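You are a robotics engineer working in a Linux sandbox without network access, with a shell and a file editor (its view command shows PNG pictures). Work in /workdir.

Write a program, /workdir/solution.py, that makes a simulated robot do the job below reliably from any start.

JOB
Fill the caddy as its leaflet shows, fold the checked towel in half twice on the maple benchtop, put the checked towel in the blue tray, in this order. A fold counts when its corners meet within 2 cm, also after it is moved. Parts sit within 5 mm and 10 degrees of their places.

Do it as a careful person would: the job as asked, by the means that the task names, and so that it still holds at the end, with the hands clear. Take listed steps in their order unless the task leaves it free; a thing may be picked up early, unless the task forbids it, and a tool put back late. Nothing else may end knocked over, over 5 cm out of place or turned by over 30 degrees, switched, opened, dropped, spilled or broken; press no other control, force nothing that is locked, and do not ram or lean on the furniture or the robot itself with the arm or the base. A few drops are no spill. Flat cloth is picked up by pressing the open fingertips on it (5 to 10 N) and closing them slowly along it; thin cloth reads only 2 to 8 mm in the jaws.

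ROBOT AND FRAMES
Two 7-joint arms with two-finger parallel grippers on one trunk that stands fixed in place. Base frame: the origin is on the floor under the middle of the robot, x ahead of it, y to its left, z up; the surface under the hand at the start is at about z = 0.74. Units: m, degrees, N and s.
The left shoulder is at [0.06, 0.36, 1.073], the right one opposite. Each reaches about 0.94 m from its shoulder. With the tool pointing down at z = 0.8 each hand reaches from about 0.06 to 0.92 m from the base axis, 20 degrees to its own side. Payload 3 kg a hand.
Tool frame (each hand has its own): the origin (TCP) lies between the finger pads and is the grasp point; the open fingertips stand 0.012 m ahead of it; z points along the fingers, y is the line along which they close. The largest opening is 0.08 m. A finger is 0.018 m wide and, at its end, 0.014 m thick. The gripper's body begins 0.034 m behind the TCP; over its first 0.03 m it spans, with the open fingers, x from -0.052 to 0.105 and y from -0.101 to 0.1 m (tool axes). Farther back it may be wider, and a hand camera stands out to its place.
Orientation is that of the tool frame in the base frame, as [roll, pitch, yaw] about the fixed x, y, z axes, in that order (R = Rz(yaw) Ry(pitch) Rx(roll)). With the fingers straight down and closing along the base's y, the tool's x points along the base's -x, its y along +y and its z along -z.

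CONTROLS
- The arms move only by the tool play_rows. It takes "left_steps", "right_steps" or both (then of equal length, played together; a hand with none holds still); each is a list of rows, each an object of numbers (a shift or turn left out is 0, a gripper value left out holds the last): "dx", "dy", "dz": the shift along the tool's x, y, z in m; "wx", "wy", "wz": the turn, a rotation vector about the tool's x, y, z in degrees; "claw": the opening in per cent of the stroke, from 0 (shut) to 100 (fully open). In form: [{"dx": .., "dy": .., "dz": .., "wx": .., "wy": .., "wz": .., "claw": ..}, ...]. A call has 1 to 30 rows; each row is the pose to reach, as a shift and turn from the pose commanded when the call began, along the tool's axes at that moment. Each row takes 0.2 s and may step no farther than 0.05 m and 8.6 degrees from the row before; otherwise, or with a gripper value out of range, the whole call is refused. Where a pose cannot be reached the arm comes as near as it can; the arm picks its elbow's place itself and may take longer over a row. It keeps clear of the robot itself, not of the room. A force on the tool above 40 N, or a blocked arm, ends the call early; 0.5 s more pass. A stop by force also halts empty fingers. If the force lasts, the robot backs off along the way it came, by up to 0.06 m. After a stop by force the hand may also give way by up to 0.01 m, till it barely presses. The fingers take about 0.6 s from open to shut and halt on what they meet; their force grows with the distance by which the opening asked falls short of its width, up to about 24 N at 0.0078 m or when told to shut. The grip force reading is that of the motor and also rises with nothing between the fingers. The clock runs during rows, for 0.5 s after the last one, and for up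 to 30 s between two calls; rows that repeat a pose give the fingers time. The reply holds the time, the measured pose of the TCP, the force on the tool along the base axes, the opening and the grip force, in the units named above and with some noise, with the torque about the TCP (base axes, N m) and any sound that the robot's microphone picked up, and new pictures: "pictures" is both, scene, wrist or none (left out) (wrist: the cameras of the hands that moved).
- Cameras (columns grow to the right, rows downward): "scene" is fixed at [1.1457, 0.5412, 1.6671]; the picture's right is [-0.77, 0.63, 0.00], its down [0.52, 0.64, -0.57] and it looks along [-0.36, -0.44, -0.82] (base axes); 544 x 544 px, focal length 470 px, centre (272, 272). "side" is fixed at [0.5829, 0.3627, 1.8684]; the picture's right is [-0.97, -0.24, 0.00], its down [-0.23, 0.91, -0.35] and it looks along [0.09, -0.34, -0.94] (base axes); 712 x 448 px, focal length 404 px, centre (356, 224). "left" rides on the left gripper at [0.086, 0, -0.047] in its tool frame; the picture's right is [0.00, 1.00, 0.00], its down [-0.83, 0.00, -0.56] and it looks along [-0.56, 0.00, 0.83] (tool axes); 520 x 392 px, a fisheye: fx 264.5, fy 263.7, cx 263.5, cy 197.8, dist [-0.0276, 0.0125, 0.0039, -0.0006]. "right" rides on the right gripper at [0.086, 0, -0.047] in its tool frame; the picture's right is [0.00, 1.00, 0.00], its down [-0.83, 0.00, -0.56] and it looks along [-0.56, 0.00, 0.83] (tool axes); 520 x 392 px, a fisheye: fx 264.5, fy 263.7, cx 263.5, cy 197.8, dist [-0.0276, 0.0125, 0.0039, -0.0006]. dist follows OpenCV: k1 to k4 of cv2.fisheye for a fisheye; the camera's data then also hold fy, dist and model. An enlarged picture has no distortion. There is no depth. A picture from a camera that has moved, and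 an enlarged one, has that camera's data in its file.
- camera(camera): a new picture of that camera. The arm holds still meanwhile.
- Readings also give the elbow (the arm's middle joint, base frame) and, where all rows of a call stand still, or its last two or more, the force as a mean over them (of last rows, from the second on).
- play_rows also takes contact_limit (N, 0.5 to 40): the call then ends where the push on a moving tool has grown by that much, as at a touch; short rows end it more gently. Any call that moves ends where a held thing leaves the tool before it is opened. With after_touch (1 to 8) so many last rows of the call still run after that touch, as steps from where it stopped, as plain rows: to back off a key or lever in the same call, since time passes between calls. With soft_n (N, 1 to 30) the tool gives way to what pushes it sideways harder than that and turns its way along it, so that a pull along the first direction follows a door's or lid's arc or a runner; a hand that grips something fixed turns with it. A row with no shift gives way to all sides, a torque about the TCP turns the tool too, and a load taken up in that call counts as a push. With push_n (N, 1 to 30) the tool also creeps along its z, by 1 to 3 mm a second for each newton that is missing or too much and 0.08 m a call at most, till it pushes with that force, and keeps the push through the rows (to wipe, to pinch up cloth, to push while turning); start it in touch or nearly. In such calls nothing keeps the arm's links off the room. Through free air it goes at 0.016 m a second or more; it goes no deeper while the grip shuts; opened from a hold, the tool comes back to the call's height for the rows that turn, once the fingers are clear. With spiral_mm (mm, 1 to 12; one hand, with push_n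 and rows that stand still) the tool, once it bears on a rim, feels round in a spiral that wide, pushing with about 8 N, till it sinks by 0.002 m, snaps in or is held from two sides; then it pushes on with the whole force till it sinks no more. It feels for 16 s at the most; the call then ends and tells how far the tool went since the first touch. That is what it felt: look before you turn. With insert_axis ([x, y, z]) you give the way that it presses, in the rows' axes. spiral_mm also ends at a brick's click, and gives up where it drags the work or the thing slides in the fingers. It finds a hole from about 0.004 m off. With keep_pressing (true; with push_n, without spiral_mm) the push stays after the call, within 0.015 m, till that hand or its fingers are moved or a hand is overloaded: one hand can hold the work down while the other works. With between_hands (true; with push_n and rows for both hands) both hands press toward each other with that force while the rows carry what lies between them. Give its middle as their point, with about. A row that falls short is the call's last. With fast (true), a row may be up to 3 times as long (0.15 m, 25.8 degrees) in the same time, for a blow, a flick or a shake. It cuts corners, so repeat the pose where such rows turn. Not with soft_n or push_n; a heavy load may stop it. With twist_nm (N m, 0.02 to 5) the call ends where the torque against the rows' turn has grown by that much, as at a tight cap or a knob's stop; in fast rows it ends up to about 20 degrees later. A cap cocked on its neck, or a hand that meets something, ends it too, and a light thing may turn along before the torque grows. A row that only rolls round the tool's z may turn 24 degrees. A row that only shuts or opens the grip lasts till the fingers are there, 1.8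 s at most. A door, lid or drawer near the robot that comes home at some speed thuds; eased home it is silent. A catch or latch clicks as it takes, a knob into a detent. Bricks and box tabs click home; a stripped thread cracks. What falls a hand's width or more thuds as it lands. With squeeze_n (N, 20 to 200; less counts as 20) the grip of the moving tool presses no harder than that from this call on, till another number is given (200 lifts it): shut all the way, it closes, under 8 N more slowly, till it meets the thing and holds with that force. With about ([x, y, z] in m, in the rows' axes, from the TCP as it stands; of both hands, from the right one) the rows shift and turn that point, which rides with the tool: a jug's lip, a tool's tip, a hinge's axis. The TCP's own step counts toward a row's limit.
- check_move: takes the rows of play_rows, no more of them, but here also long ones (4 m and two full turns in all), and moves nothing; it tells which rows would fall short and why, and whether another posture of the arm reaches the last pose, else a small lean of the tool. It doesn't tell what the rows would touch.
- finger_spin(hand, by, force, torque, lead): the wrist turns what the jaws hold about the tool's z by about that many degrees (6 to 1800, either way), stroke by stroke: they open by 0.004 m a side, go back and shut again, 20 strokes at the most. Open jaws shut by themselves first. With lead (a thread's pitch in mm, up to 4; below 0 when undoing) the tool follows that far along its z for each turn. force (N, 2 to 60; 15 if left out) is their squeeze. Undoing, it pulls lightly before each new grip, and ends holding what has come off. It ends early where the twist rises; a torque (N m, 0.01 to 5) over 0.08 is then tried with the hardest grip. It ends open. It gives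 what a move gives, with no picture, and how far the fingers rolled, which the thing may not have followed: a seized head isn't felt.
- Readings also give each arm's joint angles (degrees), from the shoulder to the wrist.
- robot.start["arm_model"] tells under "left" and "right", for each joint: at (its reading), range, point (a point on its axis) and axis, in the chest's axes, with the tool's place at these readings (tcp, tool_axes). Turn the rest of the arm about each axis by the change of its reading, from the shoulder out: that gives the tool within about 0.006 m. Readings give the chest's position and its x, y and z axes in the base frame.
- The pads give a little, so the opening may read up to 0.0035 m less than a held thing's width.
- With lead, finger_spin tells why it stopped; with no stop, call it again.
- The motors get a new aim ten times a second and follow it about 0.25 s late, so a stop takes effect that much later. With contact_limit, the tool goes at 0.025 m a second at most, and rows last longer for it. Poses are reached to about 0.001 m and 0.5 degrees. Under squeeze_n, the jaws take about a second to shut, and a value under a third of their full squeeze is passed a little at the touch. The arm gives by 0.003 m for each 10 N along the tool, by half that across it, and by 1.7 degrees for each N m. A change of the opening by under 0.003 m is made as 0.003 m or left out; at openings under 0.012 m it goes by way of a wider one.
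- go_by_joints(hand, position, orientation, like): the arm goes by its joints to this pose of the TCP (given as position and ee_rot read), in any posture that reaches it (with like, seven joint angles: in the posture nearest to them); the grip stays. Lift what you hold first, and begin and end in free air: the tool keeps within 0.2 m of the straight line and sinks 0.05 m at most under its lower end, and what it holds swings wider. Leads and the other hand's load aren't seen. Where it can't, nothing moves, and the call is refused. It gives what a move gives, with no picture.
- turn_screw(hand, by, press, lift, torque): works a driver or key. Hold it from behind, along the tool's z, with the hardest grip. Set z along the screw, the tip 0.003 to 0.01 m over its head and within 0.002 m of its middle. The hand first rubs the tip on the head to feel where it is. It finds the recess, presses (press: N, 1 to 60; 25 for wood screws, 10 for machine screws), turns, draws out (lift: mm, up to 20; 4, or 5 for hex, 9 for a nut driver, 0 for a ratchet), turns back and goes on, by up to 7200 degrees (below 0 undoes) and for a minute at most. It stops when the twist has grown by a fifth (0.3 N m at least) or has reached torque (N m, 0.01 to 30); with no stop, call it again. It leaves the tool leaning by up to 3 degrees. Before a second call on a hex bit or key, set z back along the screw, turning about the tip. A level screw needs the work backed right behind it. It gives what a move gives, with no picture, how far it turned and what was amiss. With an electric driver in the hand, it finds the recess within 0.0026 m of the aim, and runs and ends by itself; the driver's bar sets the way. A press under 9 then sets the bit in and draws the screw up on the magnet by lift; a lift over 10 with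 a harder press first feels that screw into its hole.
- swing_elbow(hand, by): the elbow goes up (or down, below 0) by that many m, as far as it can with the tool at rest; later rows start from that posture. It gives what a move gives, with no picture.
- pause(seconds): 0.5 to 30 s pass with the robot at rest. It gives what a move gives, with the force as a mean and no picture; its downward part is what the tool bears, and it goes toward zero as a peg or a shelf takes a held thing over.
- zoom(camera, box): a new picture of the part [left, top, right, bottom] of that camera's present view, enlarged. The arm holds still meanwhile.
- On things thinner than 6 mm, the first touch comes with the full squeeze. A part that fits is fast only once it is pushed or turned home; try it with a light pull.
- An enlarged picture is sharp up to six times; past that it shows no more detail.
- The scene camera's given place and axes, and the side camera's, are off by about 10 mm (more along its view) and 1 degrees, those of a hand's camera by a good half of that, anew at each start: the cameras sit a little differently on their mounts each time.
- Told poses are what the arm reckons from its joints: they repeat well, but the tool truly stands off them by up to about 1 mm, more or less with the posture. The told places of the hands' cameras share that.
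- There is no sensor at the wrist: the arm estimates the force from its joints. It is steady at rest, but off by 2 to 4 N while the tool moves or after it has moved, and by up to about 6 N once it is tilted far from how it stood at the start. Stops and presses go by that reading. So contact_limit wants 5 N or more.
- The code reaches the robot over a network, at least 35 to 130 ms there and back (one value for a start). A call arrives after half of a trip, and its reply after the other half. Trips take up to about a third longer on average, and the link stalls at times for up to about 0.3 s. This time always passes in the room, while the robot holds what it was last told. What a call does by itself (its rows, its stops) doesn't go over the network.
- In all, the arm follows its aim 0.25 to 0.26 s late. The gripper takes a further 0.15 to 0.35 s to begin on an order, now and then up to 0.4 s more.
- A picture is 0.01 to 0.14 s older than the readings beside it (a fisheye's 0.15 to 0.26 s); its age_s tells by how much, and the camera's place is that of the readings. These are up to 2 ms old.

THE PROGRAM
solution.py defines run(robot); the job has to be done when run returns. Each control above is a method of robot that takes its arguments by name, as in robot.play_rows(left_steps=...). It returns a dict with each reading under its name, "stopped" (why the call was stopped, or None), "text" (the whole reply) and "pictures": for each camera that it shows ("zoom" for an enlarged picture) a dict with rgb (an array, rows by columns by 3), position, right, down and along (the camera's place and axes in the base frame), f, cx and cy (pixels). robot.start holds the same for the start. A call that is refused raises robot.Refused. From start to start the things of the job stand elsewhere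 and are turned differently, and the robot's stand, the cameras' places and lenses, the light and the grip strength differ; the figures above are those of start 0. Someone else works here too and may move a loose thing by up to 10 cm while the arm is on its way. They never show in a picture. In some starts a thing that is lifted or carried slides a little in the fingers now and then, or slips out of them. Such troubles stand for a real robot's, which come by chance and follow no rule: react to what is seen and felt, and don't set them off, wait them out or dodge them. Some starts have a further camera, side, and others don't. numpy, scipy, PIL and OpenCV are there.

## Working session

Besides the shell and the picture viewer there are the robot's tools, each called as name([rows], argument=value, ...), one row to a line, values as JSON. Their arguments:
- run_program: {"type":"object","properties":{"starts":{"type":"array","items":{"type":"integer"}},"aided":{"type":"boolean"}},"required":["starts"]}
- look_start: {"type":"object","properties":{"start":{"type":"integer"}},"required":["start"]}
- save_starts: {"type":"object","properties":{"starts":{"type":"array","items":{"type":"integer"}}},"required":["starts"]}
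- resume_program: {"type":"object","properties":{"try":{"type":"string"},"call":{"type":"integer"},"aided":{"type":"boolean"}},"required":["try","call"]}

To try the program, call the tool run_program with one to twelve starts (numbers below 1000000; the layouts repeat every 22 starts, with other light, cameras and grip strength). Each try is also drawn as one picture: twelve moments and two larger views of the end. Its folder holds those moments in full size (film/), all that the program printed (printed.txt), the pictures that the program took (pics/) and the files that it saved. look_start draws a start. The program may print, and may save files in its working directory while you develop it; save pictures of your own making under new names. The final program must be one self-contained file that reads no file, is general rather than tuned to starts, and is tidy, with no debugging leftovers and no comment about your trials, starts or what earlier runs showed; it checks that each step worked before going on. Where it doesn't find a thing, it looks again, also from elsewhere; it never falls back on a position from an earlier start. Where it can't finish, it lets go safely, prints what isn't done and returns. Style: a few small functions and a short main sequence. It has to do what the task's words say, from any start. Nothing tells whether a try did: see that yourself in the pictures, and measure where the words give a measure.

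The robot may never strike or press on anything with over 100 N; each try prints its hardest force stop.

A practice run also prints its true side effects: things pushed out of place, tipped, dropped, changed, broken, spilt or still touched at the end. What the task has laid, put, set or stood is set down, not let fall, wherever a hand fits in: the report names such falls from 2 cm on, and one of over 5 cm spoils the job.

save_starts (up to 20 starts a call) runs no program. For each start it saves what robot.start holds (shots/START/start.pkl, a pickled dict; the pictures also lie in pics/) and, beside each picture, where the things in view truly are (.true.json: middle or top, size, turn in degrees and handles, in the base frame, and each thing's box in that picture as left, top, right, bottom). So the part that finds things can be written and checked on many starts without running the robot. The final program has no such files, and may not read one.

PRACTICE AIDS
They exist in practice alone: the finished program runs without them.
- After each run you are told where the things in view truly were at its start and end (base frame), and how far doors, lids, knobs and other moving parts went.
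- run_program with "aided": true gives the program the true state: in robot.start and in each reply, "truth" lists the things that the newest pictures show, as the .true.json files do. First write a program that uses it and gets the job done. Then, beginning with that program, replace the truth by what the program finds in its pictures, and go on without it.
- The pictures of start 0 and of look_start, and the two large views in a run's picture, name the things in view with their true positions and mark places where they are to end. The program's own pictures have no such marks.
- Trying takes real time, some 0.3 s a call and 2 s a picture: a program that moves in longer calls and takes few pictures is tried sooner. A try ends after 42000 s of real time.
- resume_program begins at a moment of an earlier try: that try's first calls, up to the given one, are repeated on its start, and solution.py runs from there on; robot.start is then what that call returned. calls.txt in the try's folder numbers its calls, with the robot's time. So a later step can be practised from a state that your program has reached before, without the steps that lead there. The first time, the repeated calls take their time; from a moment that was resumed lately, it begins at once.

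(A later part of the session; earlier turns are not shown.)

```bash
cd /workdir; cat dev/mk.sh; wc -l dev/p*_*.py
```

```text
#!/bin/bash
# mk.sh [x-file]: no argument = final program; else logging + that experiment
cd /workdir/dev
if [ -z "$1" ]; then cat p[0-9]_*.py > ../solution.py; else cat p[0-9]_*.py dbg.py "$@" > ../solution.py; fi
python -c "import ast;ast.parse(open('../solution.py').read())"; wc -l ../solution.py
   31 dev/p0_head.py
  117 dev/p1_arms.py
  237 dev/p2_see.py
  239 dev/p3_caddy.py
  282 dev/p4_towel.py
   38 dev/p5_main.py
  944 total
```

```bash
cd /workdir/dev; cat p0_head.py p1_arms.py p2_see.py
```

```text
"""Fills the seasoning caddy, folds the checked towel in half twice and lays it in the blue tray."""
from collections import namedtuple
from itertools import product

import cv2
import numpy as np
from scipy.optimize import least_squares
from scipy.spatial.transform import Rotation

BENCH = 0.74
SIDE = {"left": 1, "right": -1}


class Mishap(Exception):
    """A step did not work."""


def expect(condition, complaint):
    if not condition:
        raise Mishap(complaint)


def turn(angle):
    c, s = np.cos(np.radians(angle)), np.sin(np.radians(angle))
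    return np.array([[c, -s], [s, c]])


def wrap(angle, period=360):
    return (angle + period / 2) % period - period / 2


# The arms. A pose is x, y, z, yaw, pitch and roll; at zero angles the fingers point down, the camera is toward the robot.


def rotation(pose):
    return Rotation.from_euler("ZYX", np.asarray(pose, float)[..., 3:] + [180, 0, 180], degrees=True)


def raised(pose, height):
    return np.add(pose, [0, 0, height, 0, 0, 0])


def at_height(pose, z):
    return raised(pose, z - pose[2])


def within_turn(hand, yaw):
    """The same yaw, counted within the range that the hand's wrist can turn through."""
    return wrap(yaw + 45 * SIDE[hand]) - 45 * SIDE[hand]


def spare_reach(hand, pose):
    fingers = rotation(pose).apply([0, 0, 1])
    arm = np.asarray(pose)[..., :3] - 0.207 * fingers - [0.06, 0.36 * SIDE[hand], 1.073]
    return 0.712 - np.hypot((arm * fingers).sum(-1), np.linalg.norm(np.cross(arm, fingers), axis=-1) - 0.088)


def finger(opening, side):
    """Points on a finger, in the tool's frame."""
    outline = [(0, 0.012), (0.014, 0.012), (0.014, -0.004), (0.02, -0.013), (0.026, -0.022), (0.026, -0.034)]
    return np.array([[x, side * (opening / 2 + y), z] for x in (-0.01, 0, 0.01) for y, z in outline])


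def gripper(opening):
    """Points on the fingers, the gripper's body, its camera and the wrist, in the tool's frame."""
    body = [*product((-0.019, 0, 0.019), np.linspace(-0.1, 0.1, 17), [-0.034]),
            *product((-0.024, 0.024), np.linspace(-0.1, 0.1, 11), [-0.07]),
            *product((-0.055, -0.03), (-0.018, 0, 0.018), (-0.046, -0.083, -0.12, -0.16))]
    camera = [[x, y, z] for y in (-0.014, 0, 0.014) for x, z in ((0.098, -0.049), (0.077, -0.062), (0.111, -0.07))]
    return np.vstack([finger(opening, 1), finger(opening, -1), body, camera])


class Arms:
    def __init__(self, robot):
        self.robot, self.reading, self.aims = robot, robot.start, {}
        self.mounts = {hand: np.zeros(6) for hand in SIDE}

    def call(self, control, **arguments):
        try:
            reply = getattr(self.robot, control)(**arguments)
        except self.robot.Refused as refusal:
            raise Mishap(f"{control} was refused: {refusal}")
        self.reading = {**self.reading, **reply}
        return reply

    def pose(self, hand):
        roll, pitch, yaw = self.reading[hand + "_ee_rot"]
        pose = np.r_[self.reading[hand + "_position"], within_turn(hand, yaw - 180), pitch, wrap(roll - 180)]
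        aim = self.aims.get(hand, pose)
        return np.r_[pose[:3], aim[3:]] if (rotation(aim).inv() * rotation(pose)).magnitude() < 0.035 else pose

    def width(self, hand):
        return self.reading[hand + "_gripper_width"]

    def rows(self, hand, path, opening):
        back = Rotation.from_euler("xyz", self.reading[hand + "_ee_rot"], degrees=True).inv()
        steps = np.c_[back.apply(path[:, :3] - self.pose(hand)[:3]), (back * rotation(path)).as_rotvec(degrees=True)]
        self.aims[hand] = path[-1]
        claw = {} if opening is None else {"claw": float(opening / 0.0008)}
        return [dict(zip(("dx", "dy", "dz", "wx", "wy", "wz"), step), **claw) for step in steps.tolist()]

    def move(self, routes, step=0.04, opening=None, hold=0, **feel):
        """Takes the hands through their poses together. With a contact limit, tells whether they touched something."""
        routes = {hand: np.vstack([self.pose(hand), route]) for hand, route in routes.items()}
        legs = np.abs(np.diff(list(routes.values()), axis=1))
        counts = np.maximum(np.linalg.norm(legs[..., :3], axis=-1) / step, legs[..., 3:].sum(-1) / 7.5).max(0)
        times = np.concatenate([leg + np.linspace(0, 1, int(count) + 2)[1:] for leg, count in enumerate(counts)]
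                               + [[len(counts)] * hold])
        for first in range(0, len(times), 30):
            paths = {hand: np.transpose([np.interp(times[first:first + 30], range(len(route)), c) for c in route.T])
                     for hand, route in routes.items()}
            steps = {hand + "_steps": self.rows(hand, path, opening) for hand, path in paths.items()}
            stop = self.call("play_rows", **steps, **feel)["stopped"]
            if stop:
                expect(feel and "left the tool" not in stop, stop)
                return True
            for hand, path in paths.items():
                if np.linalg.norm(self.pose(hand)[:3] - path[-1, :3]) > 0.015:
                    self.swing(hand, self.pose(hand), list(self.reading[hand + "_joint angles"]))
                    raise Mishap(f"the {hand} hand fell short")
        return False

    def swing(self, hand, pose, posture):
        self.aims[hand] = np.array(pose, float)
        stop = self.call("go_by_joints", hand=hand, position=self.aims[hand][:3].tolist(), like=posture,
                         orientation=rotation(pose).as_euler("xyz", degrees=True).tolist())["stopped"]
        expect(not stop, stop)

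    def park(self, hand):
        self.swing(hand, [0.5, 0.45 * SIDE[hand], 1.03, 0, 0, 0], [0, 0, 0, 125, 0, 58, 0])

    def grip(self, hands, opening):
        self.call("play_rows", **{hand + "_steps": [{"claw": float(opening / 0.0008)}] * 2 for hand in hands})

    def look(self, hand):
        pose, picture = self.pose(hand), self.call("camera", camera=hand)["pictures"][hand]
        fingers = [np.vstack([finger(self.width(hand), side), [[0.012, side * 0.07, -0.06]]]) for side in (1, -1)]
        return View(picture, self.mounts[hand], [rotation(pose).apply(points) + pose[:3] for points in fingers])

    def overlook(self, hand, y):
        """Four views straight down on a part of the bench, from different places and with the camera turned."""
        views = []
        for x, yaw, pitch in ((0.7, -80, -30), (0.645, 0, -20), (0.695, 90, -30), (0.74, 170, -30)):
            self.move({hand: [[x, y, 0.98, -SIDE[hand] * yaw, pitch, 0]]}, opening=0.08, hold=2)
            views.append(self.look(hand))
        return views


# The things' shapes, given in mm. A spot is x, y, height above the bench, heading, tilt and twist.

Shape = namedtuple("Shape", "lines solid colour symmetry lettered", defaults=[False])
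Find = namedtuple("Find", "spot quality")


def rectangle(length, width, z, x=0, y=0, corner=0):
    angles = np.radians(np.arange(5, 360, 10))
    around = np.c_[np.cos(angles), np.sin(angles)]
    xy = np.sign(around) * [length / 2 - corner, width / 2 - corner] + corner * around + [x, y]
    return np.c_[xy, np.full(len(xy), z)] / 1000


def ring(diameter, z, x=0, y=0):
    return rectangle(diameter, diameter, z, x, y, diameter / 2)


def pot(sections, colour, symmetry=1):
    return Shape(sections[-1:], np.vstack(sections), colour, symmetry)


def scoop(length, bowl, height, colour):
    middle = (bowl - length) / 2
    lines = [ring(bowl - 3.5, height + 0.5, middle), rectangle(length - bowl, 13, height - 1.5, bowl / 2)]
    return Shape(lines, np.vstack([ring(bowl - 1, z, middle) for z in (0, height)]), colour, 360, True)


ANY = (-9, 9)
PALE = ((-0.1, 1), (-0.2, -0.08), (0.15, 0.3))
SHAPES = {
    "mustard pot": pot([ring(52, 0), ring(53.5, 56), ring(50.5, 76.5)], (ANY, (-0.15, 0.1), (-2, -0.27))),
    "cayenne tin": pot([rectangle(29, 42, 0), rectangle(29.6, 42, 78)], (ANY, (0.5, 2), (-0.2, 0.2)), 180),
    "cornstarch shaker": pot([ring(48, 0), ring(48, 86.5)], PALE),
    "salt shaker": pot([ring(33.5, 0), ring(34.4, 40), ring(28.7, 66)], PALE),
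    "tablespoon": scoop(90, 37, 20, ((-3, -0.3), (-0.2, 0), (0.05, 0.4))),
    "teaspoon": scoop(79, 26, 16, ((-3, 0.1), (0.25, 1.2), (-2, -0.1))),
    "caddy": Shape([rectangle(260, 76, 26, 0, 30), rectangle(260, 60, 12, 0, -38), ring(59, 26, -89.6, 30),
                    rectangle(36, 49.5, 26, -25.5, 30), ring(54.4, 26, 36.6, 30), ring(40.6, 26, 100.5, 30),
                    ring(40.4, 12, -90.3, -40), rectangle(11, 18.5, 12, -21.1, -40), ring(31, 12, 36.3, -40),
                    rectangle(11, 18.5, 12, 100.2, -40)], None, (ANY, (0.06, 0.2), (-0.2, -0.05)), 360),
    "tray": Shape([rectangle(275, 235, 20, corner=17)], None, (ANY, (-2, -0.25), (0.35, 2)), 180),
}


def placed(points, spot):
    return Rotation.from_euler("ZYZ", spot[3:], degrees=True).apply(points) + spot[:3] + [0, 0, BENCH]


def along(loop, gap=0.003):
    """Evenly spaced points on a closed line, each with a neighbour a little further on."""
    loop = np.vstack([loop, loop[0]])
    run = np.r_[0, np.cumsum(np.linalg.norm(np.diff(loop, axis=0), axis=1))]
    at = np.arange(gap / 2, run[-1], gap)
    return np.stack([np.transpose([np.interp(at + ahead, run, c) for c in loop.T]) for ahead in (0, 0.0005)], 1)


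def field(x0, x1, y0, y1, cell):
    return np.stack(np.meshgrid(np.arange(x0, x1, cell), np.arange(y0, y1, cell), indexing="ij"), -1)


def hull(points):
    return cv2.convexHull(points.astype(np.float32), clockwise=True, returnPoints=False)[:, 0]


# Seeing

WIDE = (0.012, 0.008, 0.005, 0.003, 0.002, 0.0015)  # how far from a shape's lines edges are sought, round by round


class View:
    """A hand camera's picture. Its colours are brightness, redness and blueness against the bench's wood."""

    def __init__(self, picture, mount, fingers):
        self.picture, self.mount = picture, mount
        self.axes = np.array([picture[axis] for axis in ("right", "down", "along")])
        self.logs = cv2.GaussianBlur(np.log(picture["rgb"].astype(np.float32) + 10), (0, 0), 0.8)
        hidden = np.linalg.norm(field(0, self.logs.shape[0], 0, self.logs.shape[1], 1) - [picture["cy"], picture["cx"]], axis=-1)
        hidden = (hidden > picture["f"]).astype(np.uint8)
        for points in fingers:
            cv2.fillConvexPoly(hidden, cv2.convexHull(self.pixels(points).astype(np.int32)), 1)
        self.logs[cv2.dilate(hidden, np.ones((11, 11))) > 0] = np.nan
        self.wood = 0
        bench = self.chart(field(0.55, 1.02, -0.68, 0.68, 0.006), 0).reshape(-1, 3)
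        bench = bench[bench[:, 1] > bench[:, 2] + 0.12]
        self.wood = np.median(bench, 0)
        for reach in (0.15, 0.1, 0.06):
            self.wood = np.median(bench[np.linalg.norm((bench - self.wood)[:, 1:], axis=1) < reach], 0)

    def local(self, points):
        told = (points - self.picture["position"]) @ self.axes.T
        return (told - self.mount[:3]) @ Rotation.from_rotvec(self.mount[3:]).as_matrix()

    def pixels(self, points):
        lens, local = self.picture, self.local(points)
        across = np.linalg.norm(local[..., :2], axis=-1, keepdims=True) + 1e-9
        angle = np.minimum(np.arctan2(across, local[..., 2:]), 1.5)
        radius = angle * np.polyval(np.r_[lens["dist"][::-1], 1], angle ** 2)
        return local[..., :2] / across * radius * [lens["f"], lens["fy"]] + [lens["cx"], lens["cy"]]

    def sample(self, pixels):
        return cv2.remap(self.logs, pixels.astype(np.float32), None, cv2.INTER_LINEAR, borderValue=[np.nan] * 3)

    def chart(self, grid, height):
        """The colours on a level plane at that height above the bench."""
        red, green, blue = np.moveaxis(self.sample(self.pixels(np.insert(grid, 2, BENCH + height, -1))), -1, 0)
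        return np.stack([green, red - green, blue - green], -1) - self.wood


def likeness(chart, colour):
    return np.exp(-(((chart - np.clip(chart, *np.transpose(colour))) / [0.2, 0.06, 0.06]) ** 2).sum(-1))


def clues(charts, colour):
    """Where the charts have edges, by their doubled angle, and where they have the colour."""
    dx, dy = np.gradient(charts + charts[..., :1] * [0, 1, 1], axis=(1, 2))
    edge = np.stack([(dx ** 2 - dy ** 2).sum(-1), (2 * dx * dy).sum(-1)])
    layers = np.array([*edge / (np.hypot(*edge) + 0.01), likeness(charts, colour)], np.float32)
    layers = np.nansum(layers, 1) / np.maximum(np.isfinite(layers).sum(1), len(charts) / 2)
    return [cv2.GaussianBlur(layer, (0, 0), 0.8) for layer in layers.astype(np.float32)]


def stencil(lines, heading):
    """The clues that level lines, given in cells, leave at this heading."""
    half = int(max(np.linalg.norm(line[..., :2], axis=-1).max() for line in lines)) + 2
    kernel = np.zeros((3, 2 * half + 1, 2 * half + 1), np.float32)
    for line in lines:
        points = line[..., :2] @ turn(heading).T
        cells = np.round(points[:, 0] + half).astype(np.int32)
        normals = -np.exp(2j * np.angle((points[:, 1] - points[:, 0]) @ [1, 1j]))
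        kernel[:2, cells[:, 0], cells[:, 1]] = normals.real, normals.imag
        cv2.fillPoly(kernel[2], [cells[:, ::-1].copy()], 1)
    kernel[2] *= sum(map(len, lines)) / kernel[2].sum()
    return kernel


def level_lines(shape, stance):
    if not stance[1]:
        return [line + [0, 0, stance[0]] for line in shape.lines]
    solid = placed(shape.solid, np.r_[0, 0, 0, 0, stance[1:]])[:, :2]
    return [np.insert(solid[hull(solid)], 2, stance[0], 1)]


def search(shape, views, area, stance, count):
    """The spots in the area where the shape shows best, in a stance of height, tilt and twist."""
    cell, stride = (0.004, 4) if shape.solid is None else (0.002, 8)
    grid, levels, headings = field(*area, cell), {}, range(0, 360 if stance[1] else shape.symmetry, stride)
    for line in level_lines(shape, stance):
        levels.setdefault(line[0, 2], []).append(along(line, cell) / cell)
    seen = {z: clues(np.array([view.chart(grid, z) for view in views]), shape.colour) for z in levels}
    scores = np.array([sum(cv2.filter2D(layer, -1, kernel, borderType=cv2.BORDER_CONSTANT)
                           for z in levels for layer, kernel in zip(seen[z], stencil(levels[z], heading)))
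                       for heading in headings])
    for _ in range(count):
        best, row, column = np.unravel_index(scores.argmax(), scores.shape)
        yield np.r_[grid[row, column], stance[0], headings[best], stance[1:]]
        scores[:, np.linalg.norm(grid - grid[row, column], axis=-1) < 0.015] = -np.inf


def edges(shape, spot, view, reach):
    """Points of the shape's lines and outline, their normals in the picture, the edges seen by them, and their count."""
    loops = [] if spot[4] else list(shape.lines)
    if shape.solid is not None:
        local = view.local(placed(shape.solid, spot))
        loops.append(shape.solid[hull(local[:, :2] / local[:, 2:])])
    points = np.vstack([along(loop) for loop in loops])
    here, ahead = view.pixels(placed(points[:, 0], spot)), view.pixels(placed(points[:, 1], spot))
    normals = (ahead - here) @ turn(-90)
    normals /= np.linalg.norm(normals, axis=1, keepdims=True) + 1e-9
    scale = view.picture["f"] / np.linalg.norm(placed(points[:, 0], spot).mean(0) - view.picture["position"])
    shifts = np.linspace(-1, 1, 25)
    across = here[:, None] + (reach * scale + 1) * shifts[:, None] * normals[:, None]
    outward = view.sample(across + normals[:, None]) - view.sample(across - normals[:, None])
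    contrast = np.linalg.norm(outward, axis=-1) * (outward[..., 2] > 0 if shape.lettered else 1)
    peaks = (contrast[:, 1:-1] > np.maximum(contrast[:, :-2], 0.09)) & (contrast[:, 1:-1] >= contrast[:, 2:])
    merit = np.where(peaks, np.sqrt(contrast[:, 1:-1]) * (1.3 - shifts[1:-1] ** 2), 0)
    found, seen = peaks.any(1), across[np.arange(len(across)), merit.argmax(1) + 1]
    return points[found, 0], normals[found] / scale, seen[found], np.isfinite(contrast[:, 12]).sum()


def misses(matches, spot, views):
    return np.concatenate([((view.pixels(placed(points, spot)) - seen) * normals).sum(1)
                           for (points, normals, seen, _), view in zip(matches, views)])


def tint(shape, spot, views):
    """How much of the shape's top has its colour."""
    line = along(level_lines(shape, spot[[2, 4, 5]])[0])[:, 0]
    inside = (line.mean(0) + np.multiply.outer([0.4, 0.8], line - line.mean(0)))[..., :2] @ turn(spot[3]).T + spot[:2]
    alike = np.array([likeness(view.chart(inside, line[0, 2]), shape.colour) for view in views])
    return np.nansum(alike) / max(np.isfinite(alike).sum(), 20)


def fit(shape, spot, views, free_height=False, reaches=WIDE[2:], tinted=True):
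    """The spot refined on the edges in the views, and how well edges and colour bear it out, from 0 to 1."""
    units = np.array([1, 1, free_height, 1000 * (shape.symmetry > 1 or spot[4] > 0), 0, 0])
    for reach in reaches:
        matches = [edges(shape, spot, view, reach) for view in views]
        result = least_squares(lambda step: np.r_[0.3 * step, misses(matches, spot + step * units, views)],
                               np.zeros(6), loss="cauchy", f_scale=reach / 3, gtol=1e-12)
        spot = spot + result.x * units
    share = (np.abs(result.fun[6:]) < 0.0012).sum() / max(sum(match[3] for match in matches), 30)
    return Find(spot, share * min(2 * tint(shape, spot, views), 1) if tinted else share)


def find(shape, views, area, stances=((0, 0, 0),), **options):
    return max((fit(shape, spot, views, **options) for stance in stances for spot in search(shape, views, area, stance, 3)),
               key=lambda found: found.quality)


def adjust(spots, matches, views, reach):
    """Corrects the mount of the views' camera, and the spots of the matched things, until they suit the matches."""
    mount, before = views[0].mount, np.array([spots[name] for name in matches])
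    units = np.array([[1, 1, 0, 1000 * (SHAPES[name].symmetry > 1), 0, 0] for name in matches])

    def errors(values):
        mount[:] = values[:6]
        spots.update(zip(matches, before + values[6:].reshape(-1, 6) * units))
        return np.concatenate([0.1 * values] + [misses(matches[name], spots[name], views) for name in matches])

    errors(least_squares(errors, np.r_[mount, np.zeros(units.size)], loss="cauchy", f_scale=reach / 3, gtol=1e-12).x)


def refine(spots, names, views):
    for reach in WIDE[2:]:
        matches = {name: [edges(SHAPES[name], spots[name], view, reach) for view in views] for name in names}
        adjust(spots, matches, views, reach)


def calibrate(spots, name, views, area):
    """Finds the thing in each view alone, and corrects the camera's mount until the views agree on one spot."""
    shape, stances = SHAPES[name], [(-0.01, 0, 0), (0.01, 0, 0)]
    views[0].mount[:] = 0
    finds = [find(shape, [view], area, stances, free_height=True, reaches=WIDE[1:-1]) for view in views]
    spots[name] = max(finds, key=lambda found: found.quality).spot * [1, 1, 0, 1, 0, 0]
    alone = [np.r_[spot[:3], spots[name][3] + wrap(spot[3] - spots[name][3], shape.symmetry), 0, 0] for spot, _ in finds]
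    adjust(spots, {name: [edges(shape, spot, view, 0.002) for spot, view in zip(alone, views)]}, views, 0.012)
    refine(spots, [name], views)
```

```bash
cd /workdir/dev; cat p3_caddy.py
```

```text
# Filling the caddy. A grip is a pose told from a spot's place and heading.

POTS = {"mustard pot": (-0.0896, 0.03), "cayenne tin": (-0.0255, 0.03), "cornstarch shaker": (0.0366, 0.03),
        "salt shaker": (0.1005, 0.03)}
SEATS = {**POTS, "tablespoon": (-0.0638, -0.04), "teaspoon": (0.0628, -0.04)}  # in the leaflet's order
PARTS_AREA = (0.5, 1.03, -0.7, 0.14)
CLEAR, ROUNDS = BENCH + 0.19, 14
Plan = namedtuple("Plan", "pick put goal width")


def seat(spots, name):
    return np.r_[placed(np.r_[SEATS[name], 0], spots["caddy"])[:2], 0.006, spots["caddy"][3], 0, 0]


def seated(spots, name):
    if name not in spots:
        return False
    off = spots[name] - seat(spots, name)
    return np.hypot(*off[:2]) < 0.004 and off[2] < 0.0035 and abs(wrap(off[3], SHAPES[name].symmetry)) < 8 and not off[4]


def find_lying(shape, views, last):
    """A toppled pot. Its top is the end that lies away from where it stood, or the way it pointed if it lay before."""
    stances = [(np.ptp(shape.solid[:, twist // 90]) / 2, 90, twist) for twist in range(0, shape.symmetry, 90)]
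    near = np.clip(np.repeat(last[:2], 2) + [-0.2, 0.2, -0.2, 0.2], [0.53, 0.7, -0.69, -0.5], [0.8, 0.97, 0, 0.2])
    spot, quality = find(shape._replace(colour=(ANY, *shape.colour[1:])), views, near, stances, reaches=WIDE)
    axis = turn(spot[3]) @ [shape.solid[:, 2].max(), 0]
    if axis @ (turn(last[3])[:, 0] if last[4] else spot[:2] + axis / 2 - last[:2]) < 0:
        spot = spot + np.r_[axis, 0, 180, 0, 0]
    return Find(spot, quality * (quality > 0.42))


def locate(spots, name, views, area=PARTS_AREA):
    """Brings the thing's spot up to date, and tells whether it was seen."""
    shape, free = SHAPES[name], name in SEATS
    finds = [fit(shape, spots[name], views, free and not spots[name][4])] if name in spots else []
    if not finds or finds[0].quality < 0.6:
        finds.append(find(shape, views, area, [(0, 0, 0), (0.012, 0, 0)][:1 + free], free_height=free))
    if name in spots and name in POTS and max(found.quality for found in finds) < 0.6:
        finds.append(find_lying(shape, views, spots[name]))
    spot, quality = max(finds, key=lambda found: found.quality)
    if free and not spot[4]:
        on_caddy = room(placed(np.zeros(3), spot * [1, 1, 0, 1, 1, 1]) + [0, 0, 0.006], {"caddy": spots["caddy"]}) < 0
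        spot[2] = max(spot[2], 0.006) * on_caddy
    if quality > 0.35:
        spots[name] = spot
    return quality > 0.35


def survey(arms, spots, y):
    """Looks from above, and gives the names of the things that were seen."""
    views = arms.overlook("right", y)
    afresh = "caddy" not in spots or not locate(spots, "caddy", views)
    if afresh:
        calibrate(spots, "caddy", views, PARTS_AREA)
    seen = [name for name in ("caddy", *SEATS) if locate(spots, name, views)]
    if afresh and seen:
        refine(spots, seen, views)
    return seen


def confirm(arms, name, spot):
    found = fit(SHAPES[name], spot, [arms.look("right")], tinted=False)
    expect(found.quality > 0.33 + 0.17 * (name != "caddy" and not spot[4]), f"the {name} is not where it should be")
    return found.spot


def gripping(spot, grips):
    poses = np.array(grips, float)
    poses[..., :2] = poses[..., :2] @ turn(spot[3]).T
    poses[..., :4] += spot[:4] + [0, 0, BENCH, 0]
    poses[..., 3] = within_turn("right", poses[..., 3])
    return poses


def room(points, others):
    """How far the points are from the bench and the other things."""
    gap = points[..., 2] - BENCH + 0.01
    for name, spot in others.items():
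        shape = SHAPES[name]
        local = (points - placed(np.zeros(3), spot)) @ Rotation.from_euler("ZYZ", spot[3:], degrees=True).as_matrix()
        for block in shape.lines[:2] if shape.symmetry == 360 else [shape.solid]:
            outside = np.maximum(block.min(0) * [1, 1, 0] - local, local - block.max(0))
            if shape.symmetry == 1:
                outside[..., 0] = np.hypot(local[..., 0], local[..., 1]) - block[:, 0].max()
            gap = np.minimum(gap, outside.max(-1))
    return gap


def ease(poses, opening, others):
    """The margin that each pose leaves to the other things and to the arm's limits."""
    points = gripper(opening) @ rotation(poses).as_matrix().transpose(0, 2, 1) + poses[:, None, :3]
    wrist = poses[:, 3] - np.degrees(np.arctan2(poses[:, 1] + 0.36, poses[:, 0] - 0.06))
    margins = [room(points, others).min(1), 0.8 * spare_reach("right", poses) + 0.004, (150 - np.abs(wrist - 45)) / 300]
    return np.minimum(np.min(margins, 0), 0.012) - 4e-5 * np.abs(poses[:, 4:]).sum(1) - 5e-6 * np.abs(poses[:, 3])


def next_move(spots, name, others):
    """Where the part goes next, its width in the jaws, and sets of grips to take it and to leave it with."""
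    shape, spot = SHAPES[name], spots[name]
    top = shape.solid[:, 2].max()
    if spot[4]:
        return rescue(shape, spot, others)
    if name in POTS:
        turns, width = [range(0, 360, 10)] if shape.symmetry == 1 else [[90], [270]], np.ptp(shape.solid[:, 0])
        grips = [[[0, 0, top - depth, yaw, lean, 0] for yaw in yaws]
                 for yaws, lean, depth in product(turns, range(-35, 36, 5), (0.017, 0.013, 0.009))]
    else:
        grips, width = [[[x, 0, top + 0.004, yaw, 0, roll * (1 if yaw else -1)]]
                        for x, yaw, roll in product((0.005, 0.011, 0.017), (0, 180), (10, 15, 20, 25))], 0.012
    return seat(spots, name), width, zip(grips, grips)


def rescue(shape, spot, others):
    """The move for a toppled pot: it is stood up where it lies or, without room for that, laid ready elsewhere."""
    top, width = shape.solid[:, 2].max(), np.ptp(shape.solid[:, int(spot[5] == 0)])
    pick, put = [[top - 0.017, 0, 0.004, 0, -45, 0]], [[0, 0, top - 0.017, 0, 45, 0]]

    def upright(lying):
        return np.r_[lying[:2], 0, lying[3] + lying[5], 0, 0]

    def freedom(lying):
        poses = np.vstack([gripping(lying, pick), gripping(lying * [1, 1, 0, 1, 0, 0], put)])
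        return min(ease(poses, width + 0.016, others).min(), room(placed(shape.solid, lying), others).min())

    if abs(wrap(spot[3] + 90, 180)) < 30 and freedom(spot) > 0.004:
        return upright(spot), width, [(pick, np.subtract(put, [0, 0, 0, spot[5], 0, 0]))]
    places = [np.r_[place, spot[2], heading, spot[4:]]
              for place, heading in product(field(0.62, 0.72, -0.5, -0.15, 0.03).reshape(-1, 2), (-90, 90))]
    goal = max(places, key=lambda place: freedom(place) - 0.01 * np.hypot(*(place - spot)[:2]))
    grips = [[[top / 2, 0, 0.004, yaw, lean, roll]] for yaw, lean, roll in product((0, 180), range(-25, 26, 5), (-15, 0, 15))]
    return goal, width, zip(grips, grips)


def plan_move(spots, name):
    others = {key: spot for key, spot in spots.items() if key != name}
    goal, width, choices = next_move(spots, name, others)
    best = -np.inf
    for picks, puts in choices:
        start, end = gripping(spots[name], picks), gripping(goal, puts)
        taking, leaving = ease(start, width + 0.016, others)[:, None], ease(end, width + 0.008, others)
        merit = np.minimum(taking, leaving) + 0.1 * (taking + leaving) - 1e-5 * np.abs(start[:, 3:4] - end[:, 3])
        merit -= 0.4 * picks[0][2]
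        if merit.max() > best:
            pick, put = np.unravel_index(merit.argmax(), merit.shape)
            best, plan, margin = merit.max(), Plan(picks[pick], puts[put], goal, width), taking[pick, 0]
    expect(margin > -0.015, f"the hand cannot get at the {name}")
    return plan


def holds_part(arms, width):
    return abs(arms.width("right") - width + 0.002) < 0.006


def pick_up(arms, spots, name, plan):
    hover = at_height(gripping(spots[name], plan.pick), CLEAR)
    halfway = (arms.pose("right") + hover) / 2 * [1, 1, 1, 1, 0, 0]
    arms.move({"right": [halfway, hover]}, opening=plan.width + 0.016, hold=2)
    spots[name] = confirm(arms, name, spots[name])
    pose = gripping(spots[name], plan.pick)
    arms.move({"right": [raised(pose, 0.04)]}, step=0.02, hold=2)
    expect(np.hypot(*(confirm(arms, name, spots[name]) - spots[name])[:2]) < 0.005, f"the {name} has moved")
    expect(lower(arms, pose, 8) < 0.004, f"something is in the way to the {name}")
    arms.grip(["right"], 0)
    expect(holds_part(arms, plan.width), f"the fingers missed the {name}")
    return pose


def lower(arms, pose, force=6):
    """Goes gently down to the pose, and tells how far above it the hand came to rest."""
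    arms.move({"right": [pose]}, step=0.005, contact_limit=force)
    return arms.pose("right")[2] - pose[2]


def carry(arms, pose, width, lift):
    here = arms.pose("right")
    level = max(pose[2] + lift, here[2])
    arms.move({"right": [at_height(here, level)]}, step=0.015)
    arms.move({"right": [at_height(pose, level), raised(pose, 0.035)]}, step=0.025, hold=2)
    expect(holds_part(arms, width), "the part has slipped out")


def insert(arms, pose):
    """Lowers the held part into its pocket, feeling for it if the part lands on the rim."""
    if all(lower(arms, raised(pose, -0.005), force) > 0.015 for force in (6, 15)):
        down = rotation(pose).inv().apply([0, 0, -1]).tolist()
        arms.call("play_rows", right_steps=[{}] * 5, push_n=9, spiral_mm=4, insert_axis=down)
        expect(arms.pose("right")[2] < pose[2] + 0.011, "the part does not go into its pocket")


def let_go(arms, width):
    arms.grip(["right"], min(width + 0.008, 0.08))
    arms.move({"right": [at_height(arms.pose("right"), CLEAR)]}, step=0.02, hold=2)


def move_part(arms, spots, name):
    """Takes the part to its pocket; a toppled one is first laid ready and stood up, one move at a time."""
    plan, into_caddy = plan_move(spots, name), not spots[name][4]
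    lift = 0.105 if name in POTS and np.hypot(*(plan.goal - spots[name])[:2]) > 0.01 else 0.035
    taken, goal = pick_up(arms, spots, name, plan), plan.goal
    try:
        carry(arms, gripping(goal, plan.put), plan.width, lift)
        if into_caddy:
            spots["caddy"] = confirm(arms, "caddy", spots["caddy"])
            goal = seat(spots, name)
            arms.move({"right": [raised(gripping(goal, plan.put), 0.032)]}, hold=1)
            insert(arms, gripping(goal, plan.put))
        else:
            lower(arms, raised(gripping(goal, plan.put), -0.012))
    except Mishap:
        spots[name] = spots[name] + (arms.pose("right") - taken) * [1, 1, 0, 1, 0, 0]
        arms.grip(["right"], 0)
        if holds_part(arms, plan.width):
            carry(arms, taken, plan.width, lift)
            lower(arms, raised(taken, -0.005))
        raise
    spots[name] = goal
    let_go(arms, plan.width)
    spots[name] = confirm(arms, name, goal)


def fill_caddy(arms, spots):
    for attempt in range(ROUNDS):
        seen = survey(arms, spots, (-0.28, -0.28, -0.2, -0.4)[attempt % 4])
        loose = [name for name in SEATS if name not in seen or not seated(spots, name)]
        if not loose:
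            return arms.park("right")
        try:
            for name in loose:
                expect("caddy" in seen and name in seen, f"the caddy or the {name} was not seen")
                move_part(arms, spots, name)
                if not seated(spots, name):
                    break
        except Mishap as mishap:
            print(f"Looking again: {mishap}.")
            let_go(arms, arms.width("right"))
    raise Mishap("not in the caddy: " + ", ".join(loose))
```

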